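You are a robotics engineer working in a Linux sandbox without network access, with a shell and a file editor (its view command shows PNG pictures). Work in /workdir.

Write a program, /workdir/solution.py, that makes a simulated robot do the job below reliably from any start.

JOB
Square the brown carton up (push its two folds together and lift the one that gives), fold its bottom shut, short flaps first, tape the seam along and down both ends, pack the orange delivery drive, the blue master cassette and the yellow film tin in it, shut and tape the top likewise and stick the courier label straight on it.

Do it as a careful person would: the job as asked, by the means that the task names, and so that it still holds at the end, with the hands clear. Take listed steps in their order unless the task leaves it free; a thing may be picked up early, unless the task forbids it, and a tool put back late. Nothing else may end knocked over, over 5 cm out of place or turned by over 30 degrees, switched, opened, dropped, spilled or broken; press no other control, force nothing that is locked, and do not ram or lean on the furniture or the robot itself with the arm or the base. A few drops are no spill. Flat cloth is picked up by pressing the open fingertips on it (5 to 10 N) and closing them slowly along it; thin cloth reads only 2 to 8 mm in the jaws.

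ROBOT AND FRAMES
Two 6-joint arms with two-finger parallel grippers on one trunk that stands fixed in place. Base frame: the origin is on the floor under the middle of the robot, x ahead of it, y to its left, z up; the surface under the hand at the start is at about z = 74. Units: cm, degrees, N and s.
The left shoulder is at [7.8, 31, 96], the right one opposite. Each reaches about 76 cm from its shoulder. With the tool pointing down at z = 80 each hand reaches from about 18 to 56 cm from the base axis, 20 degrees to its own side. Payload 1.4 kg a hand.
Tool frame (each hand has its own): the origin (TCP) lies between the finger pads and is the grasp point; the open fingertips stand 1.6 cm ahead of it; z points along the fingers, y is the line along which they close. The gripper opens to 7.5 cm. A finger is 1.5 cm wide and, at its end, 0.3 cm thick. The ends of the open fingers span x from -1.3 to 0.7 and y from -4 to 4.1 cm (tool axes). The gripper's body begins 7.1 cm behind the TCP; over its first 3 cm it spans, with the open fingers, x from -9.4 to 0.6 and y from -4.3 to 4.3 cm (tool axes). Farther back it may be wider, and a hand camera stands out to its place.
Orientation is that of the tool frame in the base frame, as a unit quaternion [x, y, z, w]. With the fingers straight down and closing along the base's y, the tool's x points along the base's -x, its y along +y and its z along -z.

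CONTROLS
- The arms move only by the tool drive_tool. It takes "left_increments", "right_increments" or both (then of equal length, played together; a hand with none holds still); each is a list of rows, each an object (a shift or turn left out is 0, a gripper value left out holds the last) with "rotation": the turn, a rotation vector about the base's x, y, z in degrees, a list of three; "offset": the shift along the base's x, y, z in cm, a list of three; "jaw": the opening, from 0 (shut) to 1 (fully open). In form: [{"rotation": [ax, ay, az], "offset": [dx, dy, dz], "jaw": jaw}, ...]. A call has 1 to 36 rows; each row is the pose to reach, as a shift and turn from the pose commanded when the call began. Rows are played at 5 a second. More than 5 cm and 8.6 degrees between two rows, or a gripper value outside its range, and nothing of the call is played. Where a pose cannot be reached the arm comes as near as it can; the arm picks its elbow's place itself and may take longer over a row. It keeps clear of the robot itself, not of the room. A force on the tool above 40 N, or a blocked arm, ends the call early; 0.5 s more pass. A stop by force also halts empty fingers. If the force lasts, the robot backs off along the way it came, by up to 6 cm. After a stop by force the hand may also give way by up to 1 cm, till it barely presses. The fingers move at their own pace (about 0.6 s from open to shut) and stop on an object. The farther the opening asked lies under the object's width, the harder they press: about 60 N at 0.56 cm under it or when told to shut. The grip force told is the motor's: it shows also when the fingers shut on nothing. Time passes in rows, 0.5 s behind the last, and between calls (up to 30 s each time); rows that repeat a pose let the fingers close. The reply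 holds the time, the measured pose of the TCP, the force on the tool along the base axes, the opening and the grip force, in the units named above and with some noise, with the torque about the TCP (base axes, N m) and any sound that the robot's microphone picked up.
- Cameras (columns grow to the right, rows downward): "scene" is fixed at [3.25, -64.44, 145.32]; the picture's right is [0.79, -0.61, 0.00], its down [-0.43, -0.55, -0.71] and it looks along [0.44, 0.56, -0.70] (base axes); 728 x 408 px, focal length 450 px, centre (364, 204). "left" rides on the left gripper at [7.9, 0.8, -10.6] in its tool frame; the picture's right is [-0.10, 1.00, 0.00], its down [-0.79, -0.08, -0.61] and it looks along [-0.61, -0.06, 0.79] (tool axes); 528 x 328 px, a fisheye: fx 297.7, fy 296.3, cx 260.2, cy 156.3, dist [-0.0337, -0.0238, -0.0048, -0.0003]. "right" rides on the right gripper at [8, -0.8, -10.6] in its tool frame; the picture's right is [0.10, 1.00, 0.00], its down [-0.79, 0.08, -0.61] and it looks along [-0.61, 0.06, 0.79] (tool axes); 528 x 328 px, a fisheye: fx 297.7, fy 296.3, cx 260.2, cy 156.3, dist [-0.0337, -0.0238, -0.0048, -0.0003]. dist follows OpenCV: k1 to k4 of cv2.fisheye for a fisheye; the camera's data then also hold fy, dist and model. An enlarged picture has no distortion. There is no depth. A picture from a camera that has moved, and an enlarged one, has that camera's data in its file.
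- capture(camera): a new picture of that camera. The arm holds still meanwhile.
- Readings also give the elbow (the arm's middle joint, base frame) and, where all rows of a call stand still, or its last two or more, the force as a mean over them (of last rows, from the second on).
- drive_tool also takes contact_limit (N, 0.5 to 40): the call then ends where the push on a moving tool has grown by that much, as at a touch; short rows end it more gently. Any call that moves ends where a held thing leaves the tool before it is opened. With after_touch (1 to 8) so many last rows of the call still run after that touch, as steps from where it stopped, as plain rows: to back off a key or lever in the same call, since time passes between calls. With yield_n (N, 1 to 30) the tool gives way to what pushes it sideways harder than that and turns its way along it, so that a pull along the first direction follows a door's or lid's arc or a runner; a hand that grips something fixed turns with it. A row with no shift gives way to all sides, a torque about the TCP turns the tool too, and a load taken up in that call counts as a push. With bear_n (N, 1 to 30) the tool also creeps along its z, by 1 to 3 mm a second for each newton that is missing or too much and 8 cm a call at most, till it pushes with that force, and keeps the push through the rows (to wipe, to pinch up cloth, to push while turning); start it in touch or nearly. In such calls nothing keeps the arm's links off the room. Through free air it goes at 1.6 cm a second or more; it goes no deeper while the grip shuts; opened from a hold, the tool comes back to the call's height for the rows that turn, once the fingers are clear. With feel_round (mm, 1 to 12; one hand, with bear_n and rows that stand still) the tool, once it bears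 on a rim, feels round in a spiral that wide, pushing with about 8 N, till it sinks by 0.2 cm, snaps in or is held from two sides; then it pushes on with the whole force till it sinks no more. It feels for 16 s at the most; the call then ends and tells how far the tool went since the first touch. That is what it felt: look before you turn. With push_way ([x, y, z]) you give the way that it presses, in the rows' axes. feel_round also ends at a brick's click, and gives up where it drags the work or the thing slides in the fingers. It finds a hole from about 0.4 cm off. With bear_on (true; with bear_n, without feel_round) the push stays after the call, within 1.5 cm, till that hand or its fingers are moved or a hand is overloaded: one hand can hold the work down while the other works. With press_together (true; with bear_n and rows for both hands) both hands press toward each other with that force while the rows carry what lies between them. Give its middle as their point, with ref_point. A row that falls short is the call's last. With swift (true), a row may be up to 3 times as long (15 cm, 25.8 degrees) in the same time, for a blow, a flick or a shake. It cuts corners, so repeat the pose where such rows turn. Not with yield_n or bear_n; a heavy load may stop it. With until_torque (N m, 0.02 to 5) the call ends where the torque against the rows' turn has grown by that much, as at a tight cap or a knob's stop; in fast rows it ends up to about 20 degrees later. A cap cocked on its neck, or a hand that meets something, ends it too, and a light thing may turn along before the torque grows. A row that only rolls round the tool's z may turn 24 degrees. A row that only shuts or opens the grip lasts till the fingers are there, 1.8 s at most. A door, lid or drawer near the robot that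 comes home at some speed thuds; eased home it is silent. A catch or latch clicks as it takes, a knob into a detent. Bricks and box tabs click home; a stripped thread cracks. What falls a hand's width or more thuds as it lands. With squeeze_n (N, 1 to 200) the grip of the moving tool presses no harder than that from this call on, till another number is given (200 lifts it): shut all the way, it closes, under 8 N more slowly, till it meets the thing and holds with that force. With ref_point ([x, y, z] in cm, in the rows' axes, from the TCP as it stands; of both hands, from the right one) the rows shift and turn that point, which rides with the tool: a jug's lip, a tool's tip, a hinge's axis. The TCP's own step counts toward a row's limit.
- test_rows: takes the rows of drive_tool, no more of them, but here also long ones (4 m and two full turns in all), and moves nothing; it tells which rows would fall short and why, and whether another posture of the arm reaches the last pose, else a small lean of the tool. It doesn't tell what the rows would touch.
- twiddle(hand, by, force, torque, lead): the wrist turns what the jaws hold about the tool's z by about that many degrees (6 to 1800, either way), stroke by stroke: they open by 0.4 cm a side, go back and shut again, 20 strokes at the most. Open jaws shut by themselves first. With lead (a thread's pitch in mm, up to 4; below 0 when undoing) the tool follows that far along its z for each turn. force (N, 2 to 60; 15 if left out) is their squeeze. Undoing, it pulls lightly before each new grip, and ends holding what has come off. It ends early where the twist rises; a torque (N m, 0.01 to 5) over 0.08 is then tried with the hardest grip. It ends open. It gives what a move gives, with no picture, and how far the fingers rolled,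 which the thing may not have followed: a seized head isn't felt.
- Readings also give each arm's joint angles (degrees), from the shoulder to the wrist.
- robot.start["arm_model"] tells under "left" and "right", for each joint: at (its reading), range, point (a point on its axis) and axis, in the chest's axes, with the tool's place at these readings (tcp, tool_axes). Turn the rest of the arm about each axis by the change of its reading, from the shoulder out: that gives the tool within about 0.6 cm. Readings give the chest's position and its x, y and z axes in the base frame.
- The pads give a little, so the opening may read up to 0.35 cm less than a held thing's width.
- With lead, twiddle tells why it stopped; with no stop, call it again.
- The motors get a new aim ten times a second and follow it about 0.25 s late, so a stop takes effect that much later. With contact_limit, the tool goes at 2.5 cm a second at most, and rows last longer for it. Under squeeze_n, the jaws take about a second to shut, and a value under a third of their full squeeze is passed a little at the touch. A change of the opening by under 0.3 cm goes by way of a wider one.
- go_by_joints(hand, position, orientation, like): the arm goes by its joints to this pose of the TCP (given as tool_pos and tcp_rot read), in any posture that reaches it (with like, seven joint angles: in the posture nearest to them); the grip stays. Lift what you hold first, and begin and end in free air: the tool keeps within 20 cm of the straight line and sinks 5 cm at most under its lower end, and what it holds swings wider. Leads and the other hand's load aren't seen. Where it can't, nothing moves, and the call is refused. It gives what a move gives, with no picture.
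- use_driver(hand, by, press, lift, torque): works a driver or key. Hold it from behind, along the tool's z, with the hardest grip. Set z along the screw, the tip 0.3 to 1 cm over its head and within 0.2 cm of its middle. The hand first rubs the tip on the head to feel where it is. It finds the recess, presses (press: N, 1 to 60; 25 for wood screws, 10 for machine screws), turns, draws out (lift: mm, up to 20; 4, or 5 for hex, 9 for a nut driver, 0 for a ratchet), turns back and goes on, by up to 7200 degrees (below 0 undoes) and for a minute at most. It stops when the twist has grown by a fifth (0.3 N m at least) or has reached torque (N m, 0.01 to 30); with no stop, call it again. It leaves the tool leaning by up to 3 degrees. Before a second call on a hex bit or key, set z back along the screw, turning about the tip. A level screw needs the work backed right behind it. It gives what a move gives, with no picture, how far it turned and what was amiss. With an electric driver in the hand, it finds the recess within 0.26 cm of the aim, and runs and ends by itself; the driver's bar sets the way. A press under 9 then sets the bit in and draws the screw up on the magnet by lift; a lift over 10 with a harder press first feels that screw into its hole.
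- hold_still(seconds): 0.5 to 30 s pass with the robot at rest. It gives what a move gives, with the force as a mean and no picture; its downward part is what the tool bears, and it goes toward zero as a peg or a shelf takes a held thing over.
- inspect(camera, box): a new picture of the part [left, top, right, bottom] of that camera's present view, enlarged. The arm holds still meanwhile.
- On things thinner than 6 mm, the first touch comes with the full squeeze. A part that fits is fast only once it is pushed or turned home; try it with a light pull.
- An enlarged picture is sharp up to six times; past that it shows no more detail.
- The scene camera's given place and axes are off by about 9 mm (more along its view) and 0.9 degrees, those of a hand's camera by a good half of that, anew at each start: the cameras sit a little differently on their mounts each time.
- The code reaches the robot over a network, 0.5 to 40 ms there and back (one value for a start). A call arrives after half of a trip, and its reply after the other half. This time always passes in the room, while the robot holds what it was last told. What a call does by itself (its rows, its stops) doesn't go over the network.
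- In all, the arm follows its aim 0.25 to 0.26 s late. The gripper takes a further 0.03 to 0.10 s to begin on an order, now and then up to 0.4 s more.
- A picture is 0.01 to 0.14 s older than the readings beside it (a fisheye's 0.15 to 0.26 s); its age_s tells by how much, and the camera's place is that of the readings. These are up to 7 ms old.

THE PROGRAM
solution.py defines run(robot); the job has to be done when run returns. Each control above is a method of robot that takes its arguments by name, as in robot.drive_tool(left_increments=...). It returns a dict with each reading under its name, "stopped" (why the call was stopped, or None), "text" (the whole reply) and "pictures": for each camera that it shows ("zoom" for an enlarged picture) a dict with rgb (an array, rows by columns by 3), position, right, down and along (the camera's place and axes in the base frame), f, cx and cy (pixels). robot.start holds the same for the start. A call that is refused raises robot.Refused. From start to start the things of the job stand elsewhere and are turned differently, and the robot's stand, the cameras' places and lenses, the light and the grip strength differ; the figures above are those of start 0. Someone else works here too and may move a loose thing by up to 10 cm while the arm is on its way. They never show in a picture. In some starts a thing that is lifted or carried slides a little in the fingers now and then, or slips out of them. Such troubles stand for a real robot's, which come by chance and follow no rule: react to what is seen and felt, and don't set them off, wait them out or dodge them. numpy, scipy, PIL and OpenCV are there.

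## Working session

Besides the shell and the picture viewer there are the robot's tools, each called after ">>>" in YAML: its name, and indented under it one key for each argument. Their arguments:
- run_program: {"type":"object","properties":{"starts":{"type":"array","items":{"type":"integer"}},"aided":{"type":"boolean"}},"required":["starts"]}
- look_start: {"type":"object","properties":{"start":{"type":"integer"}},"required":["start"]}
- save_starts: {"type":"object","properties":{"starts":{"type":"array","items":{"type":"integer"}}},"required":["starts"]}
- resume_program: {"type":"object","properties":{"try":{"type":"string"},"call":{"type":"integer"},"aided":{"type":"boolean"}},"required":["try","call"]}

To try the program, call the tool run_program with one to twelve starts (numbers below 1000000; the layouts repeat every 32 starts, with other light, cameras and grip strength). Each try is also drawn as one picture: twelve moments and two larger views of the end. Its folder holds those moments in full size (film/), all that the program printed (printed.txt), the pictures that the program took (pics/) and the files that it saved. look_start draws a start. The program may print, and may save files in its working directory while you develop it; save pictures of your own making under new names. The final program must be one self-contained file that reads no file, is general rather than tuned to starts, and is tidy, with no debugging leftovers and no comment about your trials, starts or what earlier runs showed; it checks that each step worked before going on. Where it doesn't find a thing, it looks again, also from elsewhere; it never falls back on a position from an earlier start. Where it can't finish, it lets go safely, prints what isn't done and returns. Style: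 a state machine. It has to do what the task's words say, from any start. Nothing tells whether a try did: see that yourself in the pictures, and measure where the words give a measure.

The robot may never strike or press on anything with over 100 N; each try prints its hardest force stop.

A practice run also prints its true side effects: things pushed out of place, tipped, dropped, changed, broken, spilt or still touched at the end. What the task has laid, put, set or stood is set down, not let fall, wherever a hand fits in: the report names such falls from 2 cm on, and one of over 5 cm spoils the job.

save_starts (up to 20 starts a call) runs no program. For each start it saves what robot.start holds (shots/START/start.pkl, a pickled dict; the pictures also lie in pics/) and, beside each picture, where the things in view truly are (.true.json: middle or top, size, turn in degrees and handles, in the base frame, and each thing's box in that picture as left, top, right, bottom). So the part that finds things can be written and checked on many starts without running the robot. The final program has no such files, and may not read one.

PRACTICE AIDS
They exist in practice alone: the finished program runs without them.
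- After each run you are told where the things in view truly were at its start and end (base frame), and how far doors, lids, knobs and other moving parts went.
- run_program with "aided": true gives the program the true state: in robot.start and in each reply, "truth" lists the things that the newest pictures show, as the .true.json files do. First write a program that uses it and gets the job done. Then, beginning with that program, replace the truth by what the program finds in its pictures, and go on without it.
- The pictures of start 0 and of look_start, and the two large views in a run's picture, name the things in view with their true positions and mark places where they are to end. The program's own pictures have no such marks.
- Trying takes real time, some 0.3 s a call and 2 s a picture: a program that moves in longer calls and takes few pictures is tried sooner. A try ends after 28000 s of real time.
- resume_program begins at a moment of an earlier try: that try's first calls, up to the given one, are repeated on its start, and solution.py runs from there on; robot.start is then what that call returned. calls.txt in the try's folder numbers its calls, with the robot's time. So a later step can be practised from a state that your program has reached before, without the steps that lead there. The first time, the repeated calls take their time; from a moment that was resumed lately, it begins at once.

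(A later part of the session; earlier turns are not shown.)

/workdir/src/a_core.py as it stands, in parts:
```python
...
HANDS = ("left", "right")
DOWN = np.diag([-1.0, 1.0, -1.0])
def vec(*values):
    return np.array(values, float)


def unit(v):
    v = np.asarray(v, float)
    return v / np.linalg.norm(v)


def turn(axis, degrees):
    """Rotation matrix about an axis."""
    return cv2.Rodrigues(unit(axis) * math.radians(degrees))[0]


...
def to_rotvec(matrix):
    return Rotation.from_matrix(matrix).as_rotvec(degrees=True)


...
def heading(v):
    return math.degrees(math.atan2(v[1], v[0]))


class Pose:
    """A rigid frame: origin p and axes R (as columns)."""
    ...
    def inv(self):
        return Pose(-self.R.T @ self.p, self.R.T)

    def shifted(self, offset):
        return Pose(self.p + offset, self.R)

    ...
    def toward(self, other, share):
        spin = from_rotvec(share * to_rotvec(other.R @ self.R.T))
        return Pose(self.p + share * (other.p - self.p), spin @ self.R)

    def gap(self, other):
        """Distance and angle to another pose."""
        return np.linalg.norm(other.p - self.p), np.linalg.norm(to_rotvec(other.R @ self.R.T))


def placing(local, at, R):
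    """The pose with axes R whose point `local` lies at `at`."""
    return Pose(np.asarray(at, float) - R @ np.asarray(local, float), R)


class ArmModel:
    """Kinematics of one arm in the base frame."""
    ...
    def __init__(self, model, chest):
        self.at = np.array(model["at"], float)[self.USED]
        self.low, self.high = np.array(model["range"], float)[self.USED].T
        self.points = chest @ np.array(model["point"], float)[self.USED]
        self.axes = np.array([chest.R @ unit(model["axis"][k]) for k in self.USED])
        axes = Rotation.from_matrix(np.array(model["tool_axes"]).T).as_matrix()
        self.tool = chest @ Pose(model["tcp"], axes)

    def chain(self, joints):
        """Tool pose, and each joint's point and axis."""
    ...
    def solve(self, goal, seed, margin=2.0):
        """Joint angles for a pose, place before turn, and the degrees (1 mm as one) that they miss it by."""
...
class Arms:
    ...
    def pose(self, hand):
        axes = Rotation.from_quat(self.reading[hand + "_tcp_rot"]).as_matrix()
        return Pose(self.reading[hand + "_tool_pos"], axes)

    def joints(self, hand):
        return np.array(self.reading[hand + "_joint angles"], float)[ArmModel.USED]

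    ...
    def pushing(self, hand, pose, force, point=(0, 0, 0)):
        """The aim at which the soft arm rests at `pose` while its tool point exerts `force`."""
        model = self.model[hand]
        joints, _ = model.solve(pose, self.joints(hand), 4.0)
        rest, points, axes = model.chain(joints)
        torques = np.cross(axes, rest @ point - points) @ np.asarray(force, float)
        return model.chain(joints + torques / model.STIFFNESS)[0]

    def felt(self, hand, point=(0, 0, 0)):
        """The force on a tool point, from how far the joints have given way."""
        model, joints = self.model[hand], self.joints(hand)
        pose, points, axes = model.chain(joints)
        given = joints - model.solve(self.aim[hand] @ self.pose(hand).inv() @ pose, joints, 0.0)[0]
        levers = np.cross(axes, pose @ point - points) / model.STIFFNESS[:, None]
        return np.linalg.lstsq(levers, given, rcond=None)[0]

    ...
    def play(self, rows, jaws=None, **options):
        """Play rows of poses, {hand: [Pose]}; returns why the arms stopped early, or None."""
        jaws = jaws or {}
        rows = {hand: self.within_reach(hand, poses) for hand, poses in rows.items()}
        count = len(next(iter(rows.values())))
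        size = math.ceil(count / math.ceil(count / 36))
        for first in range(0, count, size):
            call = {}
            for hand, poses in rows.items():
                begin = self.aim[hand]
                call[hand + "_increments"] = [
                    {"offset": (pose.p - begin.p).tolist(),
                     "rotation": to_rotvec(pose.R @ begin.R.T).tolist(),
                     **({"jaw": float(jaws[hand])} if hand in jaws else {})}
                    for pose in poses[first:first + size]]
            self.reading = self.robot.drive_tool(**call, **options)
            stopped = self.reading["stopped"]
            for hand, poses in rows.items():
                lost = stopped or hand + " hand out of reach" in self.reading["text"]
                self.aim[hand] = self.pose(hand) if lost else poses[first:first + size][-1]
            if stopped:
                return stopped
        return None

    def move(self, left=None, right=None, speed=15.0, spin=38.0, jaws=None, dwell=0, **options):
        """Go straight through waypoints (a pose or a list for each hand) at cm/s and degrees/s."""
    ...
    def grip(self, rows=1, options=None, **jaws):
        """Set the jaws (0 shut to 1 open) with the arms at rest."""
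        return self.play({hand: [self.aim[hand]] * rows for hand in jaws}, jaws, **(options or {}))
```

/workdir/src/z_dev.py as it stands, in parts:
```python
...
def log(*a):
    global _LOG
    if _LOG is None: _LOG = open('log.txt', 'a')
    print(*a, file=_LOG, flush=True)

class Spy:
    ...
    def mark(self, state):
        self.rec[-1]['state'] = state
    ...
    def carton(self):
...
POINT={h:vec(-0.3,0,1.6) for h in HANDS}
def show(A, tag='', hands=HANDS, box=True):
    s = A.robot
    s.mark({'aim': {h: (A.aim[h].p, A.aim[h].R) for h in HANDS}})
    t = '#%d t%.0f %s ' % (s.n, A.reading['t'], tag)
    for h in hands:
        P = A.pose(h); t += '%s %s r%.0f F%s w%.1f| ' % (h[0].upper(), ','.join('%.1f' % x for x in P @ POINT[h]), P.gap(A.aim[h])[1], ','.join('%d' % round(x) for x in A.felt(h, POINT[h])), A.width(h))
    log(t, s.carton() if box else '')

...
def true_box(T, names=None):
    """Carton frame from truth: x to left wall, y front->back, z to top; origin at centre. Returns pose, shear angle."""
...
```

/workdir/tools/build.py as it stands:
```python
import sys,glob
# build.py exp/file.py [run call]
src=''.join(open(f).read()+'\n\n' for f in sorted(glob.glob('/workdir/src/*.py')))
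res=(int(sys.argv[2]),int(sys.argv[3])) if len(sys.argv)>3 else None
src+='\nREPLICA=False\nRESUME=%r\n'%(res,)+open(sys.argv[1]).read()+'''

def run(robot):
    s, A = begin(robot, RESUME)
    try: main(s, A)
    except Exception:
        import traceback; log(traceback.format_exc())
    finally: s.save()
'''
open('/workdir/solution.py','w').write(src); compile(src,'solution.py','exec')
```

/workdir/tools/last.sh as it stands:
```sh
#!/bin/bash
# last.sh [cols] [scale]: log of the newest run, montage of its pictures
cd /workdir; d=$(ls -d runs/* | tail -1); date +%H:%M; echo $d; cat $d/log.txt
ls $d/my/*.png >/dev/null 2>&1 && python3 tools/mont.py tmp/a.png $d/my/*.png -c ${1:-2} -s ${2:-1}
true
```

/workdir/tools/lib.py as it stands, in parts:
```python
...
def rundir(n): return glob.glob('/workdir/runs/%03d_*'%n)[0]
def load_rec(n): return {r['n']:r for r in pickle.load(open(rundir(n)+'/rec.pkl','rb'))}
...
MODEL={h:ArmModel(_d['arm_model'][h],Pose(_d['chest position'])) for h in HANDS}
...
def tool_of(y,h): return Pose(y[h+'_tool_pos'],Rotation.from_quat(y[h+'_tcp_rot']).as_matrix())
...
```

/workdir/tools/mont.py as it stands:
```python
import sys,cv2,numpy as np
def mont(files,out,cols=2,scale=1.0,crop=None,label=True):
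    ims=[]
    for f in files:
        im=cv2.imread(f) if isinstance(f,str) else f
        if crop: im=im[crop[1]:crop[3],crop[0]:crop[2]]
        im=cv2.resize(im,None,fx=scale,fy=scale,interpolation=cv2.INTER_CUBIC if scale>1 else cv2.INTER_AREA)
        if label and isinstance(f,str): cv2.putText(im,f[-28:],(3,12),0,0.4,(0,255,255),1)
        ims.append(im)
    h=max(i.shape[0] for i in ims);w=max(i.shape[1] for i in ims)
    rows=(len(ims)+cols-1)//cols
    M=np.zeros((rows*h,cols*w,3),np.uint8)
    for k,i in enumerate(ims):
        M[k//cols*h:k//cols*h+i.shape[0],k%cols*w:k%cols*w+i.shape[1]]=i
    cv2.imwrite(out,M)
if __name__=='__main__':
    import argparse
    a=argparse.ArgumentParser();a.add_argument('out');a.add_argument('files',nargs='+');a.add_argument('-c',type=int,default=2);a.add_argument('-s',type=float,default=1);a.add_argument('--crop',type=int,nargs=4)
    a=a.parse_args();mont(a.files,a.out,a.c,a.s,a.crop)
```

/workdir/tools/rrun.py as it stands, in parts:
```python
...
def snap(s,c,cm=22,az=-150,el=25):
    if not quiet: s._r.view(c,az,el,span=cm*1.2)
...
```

```bash
cd /workdir
cat > exp/e8.py <<'E'
TIP=vec(-0.3,0,1.6)
def main(s,A):
    B,th=true_box(s.T)
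    u=-B.R[:,0]; u[2]=0; u=unit(u); w=np.cross(Z,u); Rz=np.array([w,-u,Z]).T
    def E(ang): return u*math.cos(math.radians(ang))+Z*math.sin(math.radians(ang))
    a=B.p-10*u-6.5*E(th)-4.8*w; a[2]=74.35
    def H(h,p,b,phi=12,f=(0,0,0)):
        sg=1 if h=='left' else -1
        return A.pushing(h,placing(TIP,p,Rz@turn(Y,-phi)@turn(X,-sg*b)@DOWN),f,TIP)
    def rep(t):
        show(A,t); B,th=true_box(s.T,s.fresh); log('   ',B.inv()@(A.pose('left')@TIP),B.inv()@(A.pose('right')@TIP))
    def at(th,out=0,f=0):
        n=E(th-90)
        return dict(left=H('left',a+2.2*E(th)-n*(0.3+out),38,30,f=f*E(25)),right=H('right',a+20*u+11.3*E(th)+n*(0.3+out),max(40,100-th),5,f=-f*E(25)))
    A.move(left=A.aim['left'].shifted(8*Z),right=A.aim['right'].shifted(3*Z))
    k=at(th,2); A.move(left=k['left'].shifted(5*Z),right=k['right'].shifted(6*Z)); A.move(**k,speed=8)
    K=[at(t,f=3) for t in (48,62,76,92)]
    A.move(**{h:[k[h] for k in K] for h in HANDS},speed=5); rep('sq')
    l=a+2.2*E(92)-0.3*u; r=a+20.3*u+11.3*E(92); m=(l+r)/2; d0=(r-l)/2
    def hold(p,ang,pl,pr,f=3):
        d=turn(-u,ang)@d0; e=unit(d)
        return dict(left=H('left',p-d,38,pl,f*e),right=H('right',p+d,40,pr,-f*e))
    end=vec(42,-8,0); ang=0
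    for z in (10,13,16,18.8):
        want=math.degrees(math.asin(min(1,z/17.7)))-22.8
        p=m+(end-m)*(z-6.85)/12; p[2]=74+z
        A.move(**hold(p,want,30,5),speed=6); rep('z%d'%z)
    A.move(**hold(p,90,30,5),speed=6); rep('90')
    A.move(**hold(p,90,2,25),speed=6); rep('counter')
    A.move(**hold(p,90,12,12),speed=6); rep('counter')
    p[2]=74+16; A.move(**hold(p,90,12,12),speed=4); rep('down')
    e=unit(turn(-u,90)@d0)
    A.move(left=A.aim['left'].shifted(-7*e),right=A.aim['right'].shifted(7*e),speed=4); rep('off'); snap(s,p)
E
python3 tools/build.py exp/e8.py 7 21
```

```text
(no output)
```

>>> resume_program:
  try: "007_start7"
  call: 21
  aided: true

```text
start 7: the program ran to its end; ended at 43 s after 14 calls; force stops 0; side effects: none; picture: runs/016_start7/film.png
truly, at the start (base frame, cm): brown carton middle [38.5, -2.8, 74.2], turned -79.0 degrees; orange delivery drive middle [51.6, 28.0, 75.0], turned -88.0 degrees; brown carton inside top [34.4, -3.6, 80.8], turned -79.0 degrees; blue master cassette middle [37.4, 24.3, 74.8], turned -139.0 degrees; yellow film tin middle [60.0, 6.1, 75.0], turned -176.0 degrees; courier label middle [59.3, 22.2, 81.5], turned -86.0 degrees; brown carton front bottom flap middle [30.5, -4.3, 74.2], turned to 0.0 degrees (shut 90.0, open 0.0); brown carton back bottom flap middle [32.9, -17.1, 75.0], turned to 0.0 degrees (shut 90.0, open 0.0); brown carton left bottom flap middle [30.2, -0.8, 74.8], turned to 0.0 degrees (shut 90.0, open 0.0); brown carton back wall middle [40.9, -15.5, 75.0], turned to 178.0 degrees (shut 90.0, open 0.0); brown carton left wall middle [37.8, 0.7, 74.8], turned to 2.0 degrees (shut 90.0, open 0.0); brown carton right bottom flap middle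 [34.0, -20.4, 74.4], turned to -0.0 degrees (shut 90.0, open 0.0); brown carton right wall middle [41.6, -19.0, 74.4], turned to 2.0 degrees (shut 90.0, open 0.0); brown carton front top flap middle [46.5, -1.2, 74.2], turned to 0.0 degrees (shut 90.0, open 0.0); brown carton left top flap middle [45.4, 2.1, 74.8], turned to 0.0 degrees (shut 90.0, open 0.0); brown carton back top flap middle [48.9, -14.0, 75.0], turned to 0.0 degrees (shut 90.0, open 0.0)
truly, at the end (base frame, cm): brown carton middle [38.6, -1.4, 74.2], turned -80.0 degrees; orange delivery drive middle [51.6, 28.0, 75.0], turned -88.0 degrees; blue master cassette middle [37.4, 24.3, 74.8], turned -139.0 degrees; yellow film tin middle [60.0, 6.1, 75.0], turned -176.0 degrees; courier label middle [59.3, 22.2, 81.5], turned -86.0 degrees; brown carton left bottom flap middle [30.0, 3.0, 79.4], turned to 0.0 degrees (shut 90.0, open 0.0); brown carton left wall middle [37.6, 4.4, 79.4], turned to 48.3 degrees (shut 90.0, open 0.0); brown carton right top flap middle [48.7, -14.3, 79.1], turned to -0.0 degrees (shut 90.0, open 0.0); brown carton back top flap middle [48.1, -8.5, 84.3], turned to -0.0 degrees (shut 90.0, open 0.0); brown carton right wall middle [41.1, -15.6, 79.1], turned to 48.3 degrees (shut 90.0, open 0.0); brown carton left top flap middle [45.2, 5.7, 79.4], turned to 0.0 degrees (shut 90.0, open 0.0); brown carton back wall middle [40.1, -9.9, 84.3], turned to 131.7 degrees (shut 90.0, open 0.0); red tape gun middle [48.7, -35.6, 76.9], turned 4.0 degrees; brown carton back bottom flap middle [32.1, -11.3, 84.3], turned to -0.0 degrees (shut 90.0, open 0.0); brown carton front bottom flap middle [30.6, -2.8, 74.2], turned to 0.5 degrees (shut 90.0, open 0.0); brown carton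 right bottom flap middle [33.5, -16.9, 79.1], turned to -0.0 degrees (shut 90.0, open 0.0)
truly, parts that move: brown carton front bottom flap turns from 90 (shut) to 0 (open) degrees: 0 at the start, 0 to 0.5 on the way, 0.5 at the end; brown carton back bottom flap turns from 90 (shut) to 0 (open) degrees: 0 at the start, 0 to 0 on the way, -0 at the end; brown carton left bottom flap turns from 90 (shut) to 0 (open) degrees: 0 at the start, 0 to 0 on the way, 0 at the end; brown carton back wall turns from 90 (shut) to 0 (open) degrees: 178 at the start, 131.7 to 178 on the way, 131.7 at the end; brown carton left wall turns from 90 (shut) to 0 (open) degrees: 2 at the start, 2 to 48.3 on the way, 48.3 at the end; brown carton right bottom flap turns from 90 (shut) to 0 (open) degrees: -0 at the start, -0 to -0 on the way, -0 at the end; brown carton right wall turns from 90 (shut) to 0 (open) degrees: 2 at the start, 2 to 48.3 on the way, 48.3 at the end; brown carton front top flap turns from 90 (shut) to 0 (open) degrees: 0 at the start, 0 to 0 on the way, 0 at the end
```

```bash
cd /workdir && tools/last.sh 2 0.7 | cut -c1-260
```

```text
04:00
runs/016_start7
  #24 left hand out of reach, approached as far as the arm can: row 1 (row 1: the arm would meet the robot's body; short by 1.1 cm and 0.0 degrees)
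  #25 left hand out of reach, approached as far as the arm can: row 1 (row 1: the arm would meet the robot's body; short by 1.0 cm and 1.0 degrees)
#25 t30 sq L 31.9,7.7,82.5 r0 F0,0,0 w0.0| R 37.2,-20.8,86.0 r10 F-2,-34,36 w0.0|  box 39.3,-5.6,79.3 y10 r0 p90 th48
    [14.43  3.21 -5.05] [-14.57   6.77  -4.64]
  #26 left hand out of reach, approached as far as the arm can: row 1 (row 1: the arm would meet the robot's body; short by 0.6 cm and 1.0 degrees)
#26 t31 z10 L 32.0,7.7,82.1 r0 F0,0,0 w0.0| R 38.0,-21.0,86.8 r10 F-1,-19,21 w0.0|  box 39.3,-5.6,79.3 y10 r0 p90 th48
    [14.36  2.85 -4.98] [-14.85   7.6   -3.95]
#27 t32 z13 L 35.2,2.8,85.0 r0 F0,0,0 w0.0| R 40.7,-22.2,89.4 r10 F-1,-17,19 w0.0|  box 39.3,-5.6,79.3 y10 r0 p90 th48
    [ 9.04  5.74 -2.59] [-16.5   10.21  -1.41]
  #28 right hand out of reach, approached as far as the arm can: row 4 (row 4: joint 4 at its end (1 is at the shoulder); short by 0.5 cm and 0.0 degrees)
#28 t34 z16 L 36.2,1.3,88.5 r1 F1,-2,-1 w0.0| R 44.6,-23.3,91.1 r0 F0,0,0 w0.0|  box 39.3,-5.6,79.3 y10 r0 p90 th48
    [ 7.36  9.2  -1.86] [-18.29  11.88   2.16]
#29 t36 z18 L 37.1,-0.1,92.6 r0 F1,-2,-1 w0.0| R 47.6,-16.1,95.0 r2 F1,0,1 w0.0|  box 39.3,-5.6,79.3 y10 r0 p90 th48
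    [ 5.84 13.38 -1.29] [-11.66  15.8    6.37]
#30 t37 90 L 36.6,-0.1,94.1 r0 F1,-2,-2 w0.0| R 47.6,-15.8,93.5 r1 F1,1,1 w0.0|  box 39.3,-5.6,79.3 y10 r0 p90 th48
    [ 6.   14.79 -1.76] [-11.45  14.23   6.46]
#31 t38 counter L 36.7,-0.0,94.1 r1 F0,0,0 w0.0| R 46.0,-15.8,93.0 r4 F-3,-1,1 w0.0|  box 39.3,-5.6,79.3 y10 r0 p90 th48
    [ 5.99 14.8  -1.65] [-11.17  13.77   4.85]
#32 t39 counter L 36.8,0.0,94.0 r0 F0,0,0 w0.0| R 46.3,-15.9,93.8 r3 F-2,-1,2 w0.0|  box 39.3,-5.6,79.3 y10 r0 p90 th48
    [ 6.04 14.7  -1.5 ] [-11.26  14.53   5.18]
#33 t41 down L 36.8,0.1,91.6 r0 F-1,1,1 w0.0| R 46.2,-15.8,91.1 r3 F-2,-1,2 w0.0|  box 39.3,-5.6,79.3 y10 r0 p90 th48
    [ 6.11 12.32 -1.48] [-11.21  11.9    5.04]
#34 t43 off L 33.0,5.5,91.3 r0 F1,-2,-2 w0.0| R 52.3,-21.6,90.4 r3 F2,1,0 w0.0|  box 39.3,-5.6,79.3 y10 r0 p90 th48
    [12.07 12.03 -4.32] [-17.88  11.14  10.07]
```

```bash
cd /workdir && cat > tmp/an.py <<'E'
exec(open('/workdir/tools/lib.py').read())
for run,rg in ((16,range(22,35)),(12,range(11,17))):
  rec=load_rec(run); M=ArmModel(rec[0]['reply']['arm_model']['right'],Pose(rec[0]['reply']['chest position']))
  for n in rg:
    y=rec[n]['reply']
    if 'left_tool_pos' not in y: continue
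    q=np.array(y['right_joint angles'])[M.USED]; st=rec[n].get('state')
    print(n,y['t'],len(rec[n]['args']['right_increments']),q,M.solve(Pose(*st['aim']['right']),q,-20)[0] if st else '',np.round(M.chain(q)[0].gap(tool_of(y,'right')),1))
print([l for l in load_rec(16)[25]['reply']['text'].split('\n') if not l.startswith(('left_','right_'))])
print([l for l in load_rec(12)[13]['reply']['text'].split('\n') if not l.startswith(('left_','right_'))])
E
python3 tmp/an.py
```

```text
22 25.8 3 [ 24.2  25.   83.3  64.5 101.9  11.7]  [0.  0.1]
23 28.2 9 [ -6.8  34.2  97.   65.1  40.3 -27.9]  [0.  0.1]
24 28.9 4 [ -6.9  35.9  97.7  62.9  40.3 -27.9]  [0. 0.]
25 29.7 15 [ -6.5  35.8  98.   62.5  40.3 -27.3] [ 12.18  24.7  109.86  40.16  48.74   1.14] [0.  0.1]
26 30.6 4 [ -6.7  36.1  95.3  64.7  40.3 -27.4] [ 9.27 28.1  97.71 51.95 48.43 -2.73] [0.  0.1]
27 32.3 6 [ -8.   41.   81.   76.4  40.4 -29.6] [ 6.88 32.94 83.85 63.51 48.29 -5.91] [0.  0.1]
28 33.7 4 [ -8.8  47.9  64.3  84.7  40.6 -30.7] [ -8.75  47.88  64.24  84.76  40.62 -30.71] [0.  0.1]
29 35.9 8 [ 2.7 48.1 50.  83.3 46.8 -9.6] [ 3.11 48.52 49.4  85.   47.95 -9.86] [0.  0.1]
30 36.8 2 [ 3.  50.5 49.6 83.1 46.9 -9.9] [  3.28  51.15  48.59  84.71  47.74 -10.63] [0. 0.]
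31 38.3 4 [  2.2  31.3  82.9  54.8  43.7 -11. ] [  2.27  30.64  83.65  51.06  44.26 -11.36] [0.1 0.1]
32 39.2 2 [  2.7  42.7  62.6  75.1  45.7 -10.7] [  2.95  42.7   63.01  72.17  46.6  -11.01] [0.  0.1]
33 40.6 4 [  2.7  43.1  67.9  69.5  45.7 -10.6] [  2.95  43.36  68.34  66.24  46.6  -11.01] [0.1 0.1]
34 43.1 9 [ -4.   58.5  40.5  81.5  46.2 -19.7] [ -3.97  59.13  39.68  85.    46.72 -20.08] [0.  0.2]
11 22.4 4 [  9.2  16.4 110.1  20.7  47.5  -2. ] [  8.93  17.16 109.49  21.26  46.9   -2.56] [0.  0.1]
12 23.7 3 [ 8.1 37.1 74.6 57.  47.4 -4.2] [ 7.98 37.51 74.39 57.21 47.54 -4.3 ] [0.  0.2]
13 25.1 3 [ 7.1 60.6 36.2 79.9 48.3 -2. ] [ 6.91 60.66 36.8  85.11 48.41 -2.23] [0.  0.1]
15 26.5 3 [ 7.3 62.6 37.5 80.1 48.3 -2.9] [ 7.04 63.66 35.8  85.11 48.58 -3.42] [0.  0.1]
16 27.6 3 [ 6.9 44.8 69.5 55.7 47.3 -5.5] [ 6.8  44.43 70.18 55.57 47.15 -5.83] [0.  0.1]
['t: 29.7', "left hand out of reach, approached as far as the arm can: row 1 (row 1: the arm would meet the robot's body; short by 1.0 cm and 1.0 degrees)", "left joints allow a turn about the tool's z of: [0.0, -80.0]", "right joints allow a turn about the tool's z of: [150.0, -90.0]", 'chest position: [-0.01, -0.0, 96.0]', 'chest axes: [[1.0, 0.0, 0.0], [0.0, 1.0, 0.0], [0.0, 0.0, 1.0]]']
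['t: 25.1', "left joints allow a turn about the tool's z of: [160.0, -80.0]", "right joints allow a turn about the tool's z of: [120.0, -120.0]", 'chest position: [-0.0, -0.0, 96.0]', 'chest axes: [[1.0, 0.0, 0.0], [0.0, 1.0, 0.0], [0.0, 0.0, 1.0]]']
```

```bash
cd /workdir && cat > exp/e9.py <<'E'
TIP=vec(-0.3,0,1.6)
def main(s,A):
    out=[]
    def rows(h,P): return [dict(offset=(p.p-A.aim[h].p).tolist(),rotation=to_rotvec(p.R@A.aim[h].R.T).tolist()) for p in P]
    def probe(tag,**P):
        try: r=s.test_rows(**{h+'_increments':rows(h,P[h]) for h in P}); out.append((tag,{h:[(p.p,p.R) for p in P[h]] for h in P},r['text']))
        except s.Refused as e: pass
    M=A.model['right']; q=A.joints('right')
    for j4 in (70,76,79,82,85,79,70):
        q[3]=j4; A.move(right=M.chain(q)[0],jaws={'right':0}); log(j4,A.joints('right')-q)
    for j5 in (40,20,10,6,40,90):
        q[4]=j5; A.move(right=M.chain(q)[0]); log(j5,A.joints('right')-q)
    A.grip(left=0)
    for h,sg in (('left',1),('right',-1)):
      for y in ((-10,8,30) if h=='left' else (-20,)):
        for z in (75,82,90):
          for b,ph,yaw in ((0,0,0),(38,0,0),(38,30,0),(38,60,0),(0,0,-90*sg)):
            probe((h,y,z,b,ph,yaw),**{h:[placing(TIP,(x,y,z),turn(Y,-ph)@turn(X,-sg*b)@turn(Z,yaw)@DOWN) for x in np.arange(44,8,-1.0)]})
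    A.move(right=placing(TIP,(42,-8,82),DOWN))
    for b,yaw,dx,dz in ((0,0,0,0),(15,0,0,0),(30,0,0,0),(50,0,0,0),(50,0,4,15),(50,0,-9,13),(0,-90,0,0),(0,0,-12,0)):
        probe(('pair',b,yaw,dx,dz),left=[placing(TIP,(42+dx,y,82+dz),turn(X,-b)@turn(Z,yaw)@DOWN) for y in np.arange(14,-11,-.7)])
    pickle.dump(out,open('probes.pkl','wb'))
E
python3 tools/build.py exp/e9.py
```

```text
(no output)
```

>>> run_program:
  starts: [7]
  aided: true

```text
start 7: the program ran to its end; ended at 20 s after 83 calls; force stops 0; side effects: none; picture: runs/017_start7/film.png
truly, at the start (base frame, cm): brown carton middle [38.5, -2.8, 74.2], turned -79.0 degrees; orange delivery drive middle [51.6, 28.0, 75.0], turned -88.0 degrees; brown carton inside top [34.4, -3.6, 80.8], turned -79.0 degrees; blue master cassette middle [37.4, 24.3, 74.8], turned -139.0 degrees; yellow film tin middle [60.0, 6.1, 75.0], turned -176.0 degrees; courier label middle [59.3, 22.2, 81.5], turned -86.0 degrees; brown carton front bottom flap middle [30.5, -4.3, 74.2], turned to 0.0 degrees (shut 90.0, open 0.0); brown carton back bottom flap middle [32.9, -17.1, 75.0], turned to 0.0 degrees (shut 90.0, open 0.0); brown carton left bottom flap middle [30.2, -0.8, 74.8], turned to 0.0 degrees (shut 90.0, open 0.0); brown carton back wall middle [40.9, -15.5, 75.0], turned to 178.0 degrees (shut 90.0, open 0.0); brown carton left wall middle [37.8, 0.7, 74.8], turned to 2.0 degrees (shut 90.0, open 0.0); brown carton right bottom flap middle [34.0, -20.4, 74.4], turned to -0.0 degrees (shut 90.0, open 0.0); brown carton right wall middle [41.6, -19.0, 74.4], turned to 2.0 degrees (shut 90.0, open 0.0); brown carton front top flap middle [46.5, -1.2, 74.2], turned to 0.0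 degrees (shut 90.0, open 0.0); brown carton left top flap middle [45.4, 2.1, 74.8], turned to 0.0 degrees (shut 90.0, open 0.0); brown carton back top flap middle [48.9, -14.0, 75.0], turned to 0.0 degrees (shut 90.0, open 0.0)
truly, at the end (base frame, cm): brown carton middle [38.5, -2.8, 74.2], turned -79.0 degrees; orange delivery drive middle [51.6, 28.0, 75.0], turned -88.0 degrees; brown carton inside top [34.4, -3.6, 80.8], turned -79.0 degrees; blue master cassette middle [37.4, 24.3, 74.8], turned -139.0 degrees; yellow film tin middle [60.0, 6.1, 75.0], turned -176.0 degrees; courier label middle [59.3, 22.2, 81.5], turned -86.0 degrees; brown carton back wall middle [40.9, -15.5, 75.0], turned to 178.0 degrees (shut 90.0, open 0.0); brown carton back top flap middle [48.9, -14.0, 75.0], turned to 0.0 degrees (shut 90.0, open 0.0); brown carton front top flap middle [46.5, -1.2, 74.2], turned to 0.0 degrees (shut 90.0, open 0.0); brown carton left wall middle [37.8, 0.7, 74.8], turned to 2.0 degrees (shut 90.0, open 0.0); brown carton right wall middle [41.6, -19.0, 74.4], turned to 2.0 degrees (shut 90.0, open 0.0); brown carton left top flap middle [45.4, 2.1, 74.8], turned to 0.0 degrees (shut 90.0, open 0.0); brown carton back bottom flap middle [32.9, -17.1, 75.0], turned to 0.0 degrees (shut 90.0, open 0.0); brown carton right top flap middle [49.2, -17.5, 74.4], turned to -0.0 degrees (shut 90.0, open 0.0); brown carton front bottom flap middle [30.5, -4.3, 74.2], turned to 0.0 degrees (shut 90.0, open 0.0); brown carton left bottom flap middle [30.2, -0.8, 74.8], turned to 0.0 degrees (shut 90.0, open 0.0)
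truly, parts that move: brown carton front bottom flap turns from 90 (shut) to 0 (open) degrees: 0 at the start, 0 to 0 on the way, 0 at the end; brown carton back bottom flap turns from 90 (shut) to 0 (open) degrees: 0 at the start, 0 to 0 on the way, 0 at the end; brown carton left bottom flap turns from 90 (shut) to 0 (open) degrees: 0 at the start, 0 to 0 on the way, 0 at the end; brown carton back wall turns from 90 (shut) to 0 (open) degrees: 178 at the start, 178 to 178 on the way, 178 at the end; brown carton left wall turns from 90 (shut) to 0 (open) degrees: 2 at the start, 2 to 2 on the way, 2 at the end; brown carton right bottom flap turns from 90 (shut) to 0 (open) degrees: -0 at the start, -0 to -0 on the way, -0 at the end; brown carton right wall turns from 90 (shut) to 0 (open) degrees: 2 at the start, 2 to 2 on the way, 2 at the end; brown carton front top flap turns from 90 (shut) to 0 (open) degrees: 0 at the start, 0 to 0 on the way, 0 at the end
```

```bash
cd /workdir && tools/last.sh 2 0.7 | cut -c1-300 | head -19; python3 -c "
import pickle,glob
o=pickle.load(open(glob.glob('runs/017*/probes.pkl')[0],'rb'))
print(len(o),o[0][0],o[0][2][:900])"
```

```text
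04:04
runs/017_start7
70 [ 0.   0.1 -0.1  0.4  0.1 -0.1]
76 [ 0.1  0.   0.1 -0.1 -0.1  0. ]
79 [ 0.1 -0.1 -0.3  0.2  0.1  0.1]
82 [ 0.1 -0.1 -0.3  0.2  0.   0. ]
85 [-0.1  0.  -0.3 -0.1  0.   0.1]
79 [ 0.   0.  -0.2  0.5  0.  -0.1]
70 [ 0.2  0.  -0.1  0.5  0.2  0.2]
40 [-0.1 -0.3  0.5 -0.2  0.4  0.3]
20 [-0.2 -0.5  0.3 -0.6  0.2  0.3]
10 [-0.4  0.3 -1.2  1.6  0.3 -1.3]
6 [-0.3  0.4 -1.1  1.2  0.5 -0.7]
40 [-0.2  0.4 -0.2  2.  -0.1 -1.3]
90 [-0.1  0.1 -0.9  0.5 -0.1 -0.1]
  #15 left hand would fall short: row 1, 2, 3, 4, 5, 6, 7, 8, 9, 10, 11, 12, 13, 14, 15, 16, 17, 18, 19, 20, 21, 22, 23, 24, 25, 26, 27, 28, 29, 30, 31, 32, 33, 34, 35, 36 (row 1: the arm would meet the oth
  #16 left hand would fall short: row 17, 18, 19, 20, 21, 22, 23, 24, 25, 26, 27, 28, 29, 30, 31, 32, 33, 34, 35, 36 (row 17: the arm would meet the other arm; short by 0.3 cm and 0.0 degrees; no clear post
  #17 left hand would fall short: row 15, 16, 17, 18, 19, 20, 21, 22, 23, 24, 25, 26, 27, 28, 29, 30, 31, 32, 33, 34, 35, 36 (row 15: the arm would meet the robot's body; short by 1.0 cm and 0.0 degrees; no
  #18 left hand would fall short: row 12, 13, 14, 15, 16, 17, 18, 19, 20, 21, 22, 23, 24, 25, 26, 27, 28, 29, 30, 31, 32, 33, 34, 35, 36 (row 12: the arm would meet the robot's body; short by 0.9 cm and 0.0
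68 ('left', -10, 75, 0, 0, 0) left hand would fall short: row 1, 2, 3, 4, 5, 6, 7, 8, 9, 10, 11, 12, 13, 14, 15, 16, 17, 18, 19, 20, 21, 22, 23, 24, 25, 26, 27, 28, 29, 30, 31, 32, 33, 34, 35, 36 (row 1: the arm would meet the other arm; short by 13.5 cm and 0.0 degrees; no clear posture reaches the last pose from here)
```

```bash
cd /workdir && cat > tmp/an.py <<'E'
exec(open('/workdir/tools/lib.py').read())
import re
o=pickle.load(open(rundir(17)+'/probes.pkl','rb'))
np.set_printoptions(precision=1)
for tag,P,t in o:
    h=list(P)[0]; m=re.search(r'\(row (\d+): ([^;]*); short by ([\d.]+)',t)
    if not m: print(tag,t[:50]); continue
    if 'other' in m[2] and tag[0]!='pair': continue
    k=int(m[1])-1; p=Pose(*P[h][k]).shifted((Y if tag[0]=='pair' else X)*min(1,float(m[3]))); M=MODEL[h]; q,miss=M.solve(p,M.at,0); _,pts,_=M.chain(q)
    if tag[1] in(8,30) and tag[2]==82: continue
    print(*tag,m[2].replace('the arm would meet the ','')[:14],'k',k,'tip',(p@TIP)[:2],'cam',(p@vec(8.7,0,-11.6))[[0,2]],'j4',pts[3][[0,2]],'q',q[1:4].round())
E
python3 tmp/an.py
```

```text
left -10 75 38 30 0 robot's body k 14 tip [ 31. -10.] cam [18.  79.5] j4 [24.1 94.5] q [ 38. 127. -32.]
left -10 75 38 60 0 robot's body k 11 tip [ 33.9 -10. ] cam [20.4 72.4] j4 [20.  88.8] q [ 49. 133. -68.]
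left -10 82 38 60 0 robot's body k 13 tip [ 31.5 -10. ] cam [18.  79.4] j4 [18.  95.8] q [ 30. 139. -55.]
left -10 90 38 60 0 robot's body k 31 tip [ 13.4 -10. ] cam [-0.1 87.4] j4 [  3.6 105.1] q [  5. 141. -21.]
left 8 75 0 0 0 robot's body k 27 tip [17.6  8. ] cam [ 8.6 88.2] j4 [ 21.7 100.6] q [ 21. 135.  24.]
left 8 75 38 0 0 robot's body k 18 tip [27.  8.] cam [18.  85.4] j4 [29.1 96.4] q [ 28. 141.  -6.]
left 8 75 38 30 0 robot's body k 14 tip [30.9  8. ] cam [17.9 79.5] j4 [22.8 94.9] q [ 26. 156. -45.]
left 8 75 38 60 0 joint 4 at its k 7 tip [38.  8.] cam [24.5 72.4] j4 [21.7 89. ] q [ 47. 155. -88.]
left 8 75 0 0 -90 robot's body k 24 tip [20.9  8. ] cam [20.9 88.2] j4 [ 20.9 100.6] q [ 26. 127.  27.]
('left', 8, 90, 0, 0, 0) every row is in reach
('left', 8, 90, 38, 0, 0) every row is in reach
('left', 8, 90, 38, 30, 0) every row is in reach
('left', 8, 90, 38, 60, 0) every row is in reach
left 30 75 0 0 0 robot's body k 24 tip [21. 30.] cam [12.  88.2] j4 [ 25.1 100.6] q [  8. 154.  18.]
left 30 75 38 0 0 robot's body k 18 tip [26.9 30. ] cam [17.9 85.4] j4 [33.1 96.4] q [ 34. 129.  35.]
left 30 75 38 30 0 robot's body k 14 tip [30.9 30. ] cam [17.9 79.5] j4 [26.7 96.9] q [ 25. 145.   5.]
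left 30 75 38 60 0 robot's body k 14 tip [30.3 30. ] cam [16.8 72.4] j4 [17.9 92.7] q [ 34. 163. -37.]
left 30 75 0 0 -90 robot's body k 24 tip [20.9 30. ] cam [20.9 88.2] j4 [ 20.9 100.6] q [  1. 162.  17.]
left 30 90 0 0 0 robot's body k 25 tip [20. 30.] cam [ 11.  103.2] j4 [ 24.1 115.6] q [-19. 135.  64.]
left 30 90 38 0 0 robot's body k 31 tip [13.5 30. ] cam [  4.5 100.4] j4 [ 20.1 110.9] q [-11. 141.  79.]
left 30 90 38 30 0 robot's body k 28 tip [16.9 30. ] cam [ 3.9 94.5] j4 [ 14.9 111.3] q [-20. 146.  78.]
left 30 90 38 60 0 robot's body k 20 tip [24.7 30. ] cam [11.2 87.4] j4 [ 15.3 108. ] q [-17. 153.  57.]
left 30 90 0 0 -90 robot's body k 29 tip [15.7 30. ] cam [ 15.7 103.2] j4 [ 15.7 115.6] q [-39. 145.  74.]
right -20 75 0 0 0 robot's body k 26 tip [ 19. -20.] cam [10.  88.2] j4 [ 23.1 100.6] q [ 10. 152.  18.]
right -20 75 38 0 0 robot's body k 18 tip [ 27. -20.] cam [18.  85.4] j4 [31.4 96.7] q [ 28. 140.  15.]
right -20 75 38 30 0 robot's body k 14 tip [ 31. -20.] cam [18.  79.5] j4 [23.9 96. ] q [ 22. 158. -27.]
right -20 75 38 60 0 joint 4 at its k 8 tip [ 36.9 -20. ] cam [23.4 72.4] j4 [20.3 89.7] q [ 47. 163. -88.]
right -20 75 0 0 90 robot's body k 24 tip [ 20.9 -20. ] cam [20.9 88.2] j4 [ 20.9 100.6] q [ 11. 150.  19.]
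right -20 82 0 0 0 robot's body k 27 tip [ 17.5 -20. ] cam [ 8.5 95.2] j4 [ 21.6 107.6] q [ -9. 148.  41.]
right -20 82 38 0 0 robot's body k 22 tip [ 22.4 -20. ] cam [13.4 92.4] j4 [ 26.8 103.7] q [  4. 147.  31.]
right -20 82 38 30 0 robot's body k 14 tip [ 30.5 -20. ] cam [17.5 86.5] j4 [ 23.4 103. ] q [ -2. 155.  -1.]
right -20 82 38 60 0 joint 3 at its k 12 tip [ 32.9 -20. ] cam [19.4 79.4] j4 [16.4 96.8] q [ 12. 175. -65.]
right -20 82 0 0 90 robot's body k 27 tip [ 17.7 -20. ] cam [17.7 95.2] j4 [ 17.7 107.6] q [-10. 148.  41.]
('right', -20, 90, 0, 0, 0) every row is in reach
right -20 90 38 0 0 robot's body k 23 tip [ 22. -20.] cam [ 13.  100.4] j4 [ 26.4 111.7] q [-10. 138.  55.]
right -20 90 38 30 0 robot's body k 18 tip [ 27. -20.] cam [14.  94.5] j4 [ 20.  111.1] q [-26. 150.  29.]
right -20 90 38 60 0 robot's body k 20 tip [ 25. -20.] cam [11.5 87.4] j4 [  8.5 104.8] q [-69. 174.  19.]
right -20 90 0 0 90 robot's body k 34 tip [ 10.6 -20. ] cam [ 10.6 103.2] j4 [ 10.6 115.6] q [-27. 140.  68.]
pair 0 0 0 0 other arm k 12 tip [42.   6.6] cam [33.  95.2] j4 [ 46.1 107.6] q [49. 68. 63.]
pair 15 0 0 0 other arm k 19 tip [42.   1.7] cam [33.  94.8] j4 [ 45.2 106.9] q [47. 73. 52.]
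pair 30 0 0 0 other arm k 25 tip [42. -3.] cam [33.  93.4] j4 [ 44.3 104.9] q [46. 79. 38.]
pair 50 0 0 0 other arm k 34 tip [42.  -9.5] cam [33.  90.5] j4 [ 42.7 100. ] q [49. 86. 12.]
pair 50 0 4 15 other arm k 27 tip [46.  -4.3] cam [ 37.  105.5] j4 [ 47.1 115.3] q [43. 60. 50.]
('pair', 50, 0, -9, 13) every row is in reach
pair 0 -90 0 0 other arm k 9 tip [42.   8.4] cam [42.  95.2] j4 [ 42.  107.6] q [43. 78. 59.]
pair 0 0 -12 0 other arm k 28 tip [30.  -4.9] cam [21.  95.2] j4 [ 34.1 107.6] q [45. 75. 60.]
```

```bash
cd /workdir
python3 - <<'E'
s=open('src/a_core.py').read()
s=s.replace('''        self.points = chest''','''        self.high[3] -= 6.0  # the wrist meets the forearm before its stop
        self.points = chest''')
s=s.replace('''            stopped = self.reading["stopped"]
            for hand, poses in rows.items():
                lost = stopped or hand + " hand out of reach" in self.reading["text"]
                self.aim[hand] = self.pose(hand) if lost else poses[first:first + size][-1]
''','''            stopped = self.reading["stopped"] or ("out of reach" if "out of reach" in self.reading["text"] else None)
            for hand, poses in rows.items():
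                self.aim[hand] = self.pose(hand) if stopped else poses[first:first + size][-1]
''')
open('src/a_core.py','w').write(s)
s=open('exp/e8.py').read()
s=s.replace("(0.3+out),38,30,","(0.3+out),38,12,").replace("hold(p,want,30,5)","hold(p,want,12,5)").replace("hold(p,90,30,5)","hold(p,90,12,5)").replace("hold(p,90,2,25)","hold(p,90,-10,27)")
open('exp/e8.py','w').write(s)
E
python3 tools/build.py exp/e8.py 7 21
```

```text
(no output)
```

>>> resume_program:
  try: "007_start7"
  call: 21
  aided: true

```text
start 7: the program ran to its end; ended at 45 s after 14 calls; force stops 0; side effects: none; picture: runs/018_start7/film.png
truly, at the start (base frame, cm): brown carton middle [38.5, -2.8, 74.2], turned -79.0 degrees; orange delivery drive middle [51.6, 28.0, 75.0], turned -88.0 degrees; brown carton inside top [34.4, -3.6, 80.8], turned -79.0 degrees; blue master cassette middle [37.4, 24.3, 74.8], turned -139.0 degrees; yellow film tin middle [60.0, 6.1, 75.0], turned -176.0 degrees; courier label middle [59.3, 22.2, 81.5], turned -86.0 degrees; brown carton front bottom flap middle [30.5, -4.3, 74.2], turned to 0.0 degrees (shut 90.0, open 0.0); brown carton back bottom flap middle [32.9, -17.1, 75.0], turned to 0.0 degrees (shut 90.0, open 0.0); brown carton left bottom flap middle [30.2, -0.8, 74.8], turned to 0.0 degrees (shut 90.0, open 0.0); brown carton back wall middle [40.9, -15.5, 75.0], turned to 178.0 degrees (shut 90.0, open 0.0); brown carton left wall middle [37.8, 0.7, 74.8], turned to 2.0 degrees (shut 90.0, open 0.0); brown carton right bottom flap middle [34.0, -20.4, 74.4], turned to -0.0 degrees (shut 90.0, open 0.0); brown carton right wall middle [41.6, -19.0, 74.4], turned to 2.0 degrees (shut 90.0, open 0.0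); brown carton front top flap middle [46.5, -1.2, 74.2], turned to 0.0 degrees (shut 90.0, open 0.0); brown carton left top flap middle [45.4, 2.1, 74.8], turned to 0.0 degrees (shut 90.0, open 0.0); brown carton back top flap middle [48.9, -14.0, 75.0], turned to 0.0 degrees (shut 90.0, open 0.0)
truly, at the end (base frame, cm): brown carton middle [42.5, -0.7, 74.2], turned -62.0 degrees; orange delivery drive middle [51.6, 28.0, 75.0], turned -88.0 degrees; brown carton inside top [38.8, -2.6, 80.8], turned -62.0 degrees; blue master cassette middle [37.4, 24.3, 74.8], turned -139.0 degrees; yellow film tin middle [60.0, 6.1, 75.0], turned -176.0 degrees; courier label middle [59.3, 22.2, 81.5], turned -86.0 degrees; brown carton left bottom flap middle [33.1, 0.5, 79.0], turned to 1.4 degrees (shut 90.0, open 0.0); brown carton left wall middle [39.9, 4.2, 79.1], turned to 44.4 degrees (shut 90.0, open 0.0); brown carton right wall middle [49.5, -13.7, 78.8], turned to 44.4 degrees (shut 90.0, open 0.0); brown carton right bottom flap middle [42.7, -17.3, 78.8], turned to 0.5 degrees (shut 90.0, open 0.0); brown carton back wall middle [46.9, -8.8, 83.7], turned to 135.6 degrees (shut 90.0, open 0.0); brown carton back bottom flap middle [39.7, -12.7, 83.6], turned to 0.0 degrees (shut 90.0, open 0.0); brown carton right top flap middle [56.3, -10.0, 78.8], turned to -0.0 degrees (shut 90.0, open 0.0); red tape gun middle [48.7, -35.6, 76.9], turned 4.0 degrees; brown carton left top flap middle [46.8, 7.8, 79.1], turned to 0.0 degrees (shut 90.0, open 0.0); brown carton back top flap middle [54.1, -5.0, 83.6], turned to 0.0 degrees (shut 90.0, open 0.0)
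truly, parts that move: brown carton front bottom flap turns from 90 (shut) to 0 (open) degrees: 0 at the start, 0 to 0.5 on the way, 0.5 at the end; brown carton back bottom flap turns from 90 (shut) to 0 (open) degrees: 0 at the start, 0 to 0 on the way, 0 at the end; brown carton left bottom flap turns from 90 (shut) to 0 (open) degrees: 0 at the start, 0 to 1.6 on the way, 1.4 at the end; brown carton back wall turns from 90 (shut) to 0 (open) degrees: 178 at the start, 110.9 to 178 on the way, 135.6 at the end; brown carton left wall turns from 90 (shut) to 0 (open) degrees: 2 at the start, 2 to 69.1 on the way, 44.4 at the end; brown carton right bottom flap turns from 90 (shut) to 0 (open) degrees: -0 at the start, -0 to 0.5 on the way, 0.5 at the end; brown carton right wall turns from 90 (shut) to 0 (open) degrees: 2 at the start, 2 to 69.1 on the way, 44.4 at the end; brown carton front top flap turns from 90 (shut) to 0 (open) degrees: 0 at the start, 0 to 0 on the way, 0 at the end
```

```bash
cd /workdir && tools/last.sh 2 0.7 | cut -c1-260
```

```text
04:05
runs/018_start7
#25 t33 sq L 32.7,7.0,77.7 r1 F0,1,1 w0.0| R 35.8,-12.4,85.2 r3 F0,-4,0 w0.0|  box 39.0,-2.1,83.0 y11 r-13 p90 th69 bot 1/0/0/0
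    [11.01 -2.94 -4.52] [-9.86 -0.04 -5.06]
#26 t34 z10 L 33.7,5.2,80.3 r2 F0,-1,-3 w0.0| R 38.3,-13.0,88.3 r1 F0,-1,0 w0.0|  box 40.6,-2.7,84.6 y15 r-22 p91 th59 bot 1/0/0/0
    [10.32 -0.64 -4.68] [-10.09  -0.15  -4.86]
#27 t35 z13 L 35.0,3.4,84.0 r1 F0,-1,-1 w0.0| R 41.0,-14.0,91.1 r1 F0,-1,0 w0.0|  box 42.1,-3.3,84.9 y19 r-24 p91 th56 bot 1/0/0/0
    [ 8.26  2.65 -4.6 ] [-11.47   1.66  -4.54]
#28 t37 z16 L 36.2,1.6,87.8 r0 F0,-1,-1 w0.0| R 44.2,-15.3,93.3 r1 F0,-1,-1 w0.0|  box 43.1,-3.2,84.1 y24 r-20 p90 th54 bot 1/0/0/0
    [ 5.49  5.96 -4.41] [-13.96   4.78  -3.83]
#29 t38 z18 L 37.1,-0.0,92.0 r1 F0,-2,-2 w0.0| R 47.1,-16.2,94.9 r0 F0,-1,0 w0.0|  box 44.7,-4.7,79.0 y28 r0 p90 th44 bot 1/0/0/0
    [ 7.8  13.07 -4.48] [-11.25  15.92  -3.31]
#30 t39 90 L 36.6,0.1,93.5 r0 F1,-2,-2 w0.0| R 47.4,-16.1,93.4 r0 F0,-1,1 w0.0|  box 44.7,-4.7,79.0 y28 r0 p90 th44 bot 1/0/0/0
    [ 8.13 14.59 -4.83] [-11.25  14.49  -2.99]
#31 t40 counter L 36.6,0.2,93.6 r1 F1,0,0 w0.0| R 46.9,-15.8,92.7 r1 F0,1,-1 w0.0|  box 44.7,-4.7,79.0 y28 r0 p90 th44 bot 1/0/0/0
    [ 8.24 14.66 -4.78] [-10.8   13.79  -3.25]
#32 t42 counter L 36.8,0.1,93.9 r1 F0,0,0 w0.0| R 47.3,-15.9,93.4 r1 F1,0,0 w0.0|  box 44.7,-4.7,79.0 y28 r0 p90 th44 bot 1/0/0/0
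    [ 8.06 14.92 -4.66] [-11.04  14.45  -3.02]
#33 t43 down L 36.7,0.2,91.4 r0 F0,1,1 w0.0| R 47.1,-15.9,90.9 r1 F0,-1,1 w0.0|  box 44.7,-4.7,79.0 y28 r0 p90 th44 bot 1/0/0/0
    [ 8.16 12.41 -4.74] [-10.96  11.94  -3.12]
#34 t45 off L 32.9,5.7,91.1 r0 F1,-2,-2 w0.0| R 51.2,-21.6,90.5 r0 F0,0,0 w0.0|  box 44.7,-4.7,79.0 y28 r0 p90 th44 bot 1/0/0/0
    [14.8  12.15 -5.51] [-17.86  11.52  -2.26]
```

```bash
cd /workdir
cat >> src/z_dev.py <<'E'

TIP=vec(-0.3,0,1.6)
SIDE={'left':1,'right':-1}
def HP(A,h,p,b=0,phi=0,roll=0,yaw=0,f=(0,0,0),pt=TIP):
    sg=SIDE[h]; POINT[h]=pt
    return A.pushing(h,placing(pt,p,turn(Z,yaw)@turn(Y,-phi)@turn(X,-sg*b)@turn(Z,-sg*roll)@DOWN),f,pt)
def rep(A,t,hands=HANDS):
    s=A.robot; s.mark({'aim': {h: (A.aim[h].p, A.aim[h].R) for h in HANDS}})
    try: B,th=true_box(s.T,s.fresh)
    except Exception: B=Pose()
    log('#%d %s'%(s.n,t),' '.join('%s[%s] F%s|'%(h[0].upper(),','.join('%.1f'%x for x in B.inv()@(A.pose(h)@POINT[h])),','.join('%d'%round(x) for x in A.felt(h,POINT[h]))) for h in hands),s.carton())
E
cat > exp/e10.py <<'E'
def main(s,A):
    A.move(left=A.aim['left'].shifted(vec(0,3,8)),right=A.aim['right'].shifted(vec(0,-5,3)))
    A.move(right=Pose((32,-38,92),DOWN)); rep(A,'free')
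    B,th=true_box(s.T,s.fresh); w=B.R[:,2]; yaw=heading(w)
    p=np.array(s.T['back bottom flap']['centre'])-1.3*w
    P=Pose(p,turn(Z,yaw-40)@np.array([Y,Z,X]).T)
    A.move(left=P.shifted(-6*w),jaws={'left':0.5}); A.move(left=P,speed=6); rep(A,'in',['left']); A.grip(left=0); rep(A,'shut',['left'])
    B,th=true_box(s.T,s.fresh); hold=B.inv()@A.aim['left']
    up=Pose((42,-8,74+11.45),np.array([Y,X,-Z]).T)
    path=[]
    for k in np.linspace(0,1,7):
        Q=B.toward(up,k); a=math.radians(90*k); Q.p[2]=75.5+11.45*math.sin(a)+5.2*math.cos(a); path.append(Q@hold)
    A.move(left=path,speed=10); rep(A,'up',['left'])
    A.move(left=up@hold,speed=4); rep(A,'down',['left']); A.grip(left=0.5)
    A.move(left=A.aim['left'].shifted(6*Z)); rep(A,'off',['left'])
    B,th=true_box(s.T,s.fresh); c=B.p.copy(); c[2]=74+11.45+4.45; yaw=heading(B.R[:,0])-90; v=turn(Z,yaw)@Y
    def both(r,z,b,f=0,phi=0): return {h:HP(A,h,c+SIDE[h]*r*v+z*Z,b,phi,90,yaw,-SIDE[h]*f*v) for h in HANDS}
    A.move(left=A.aim['left'].shifted(20*v))
    A.move(**both(17,-1.3,52),jaws={'left':1,'right':1}); rep(A,'ready')
    A.move(**both(12.5,-1.3,52,3),speed=5); rep(A,'in')
    A.move(**both(11,-1.3,52,8),speed=5); rep(A,'square'); snap(s,c)
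    for b in (35,20,5):
        A.move(**both(11,-1.3,b,8),speed=5); rep(A,'b%d'%b)
    snap(s,c)
E
python3 tools/build.py exp/e10.py 15 40
```

```text
(no output)
```

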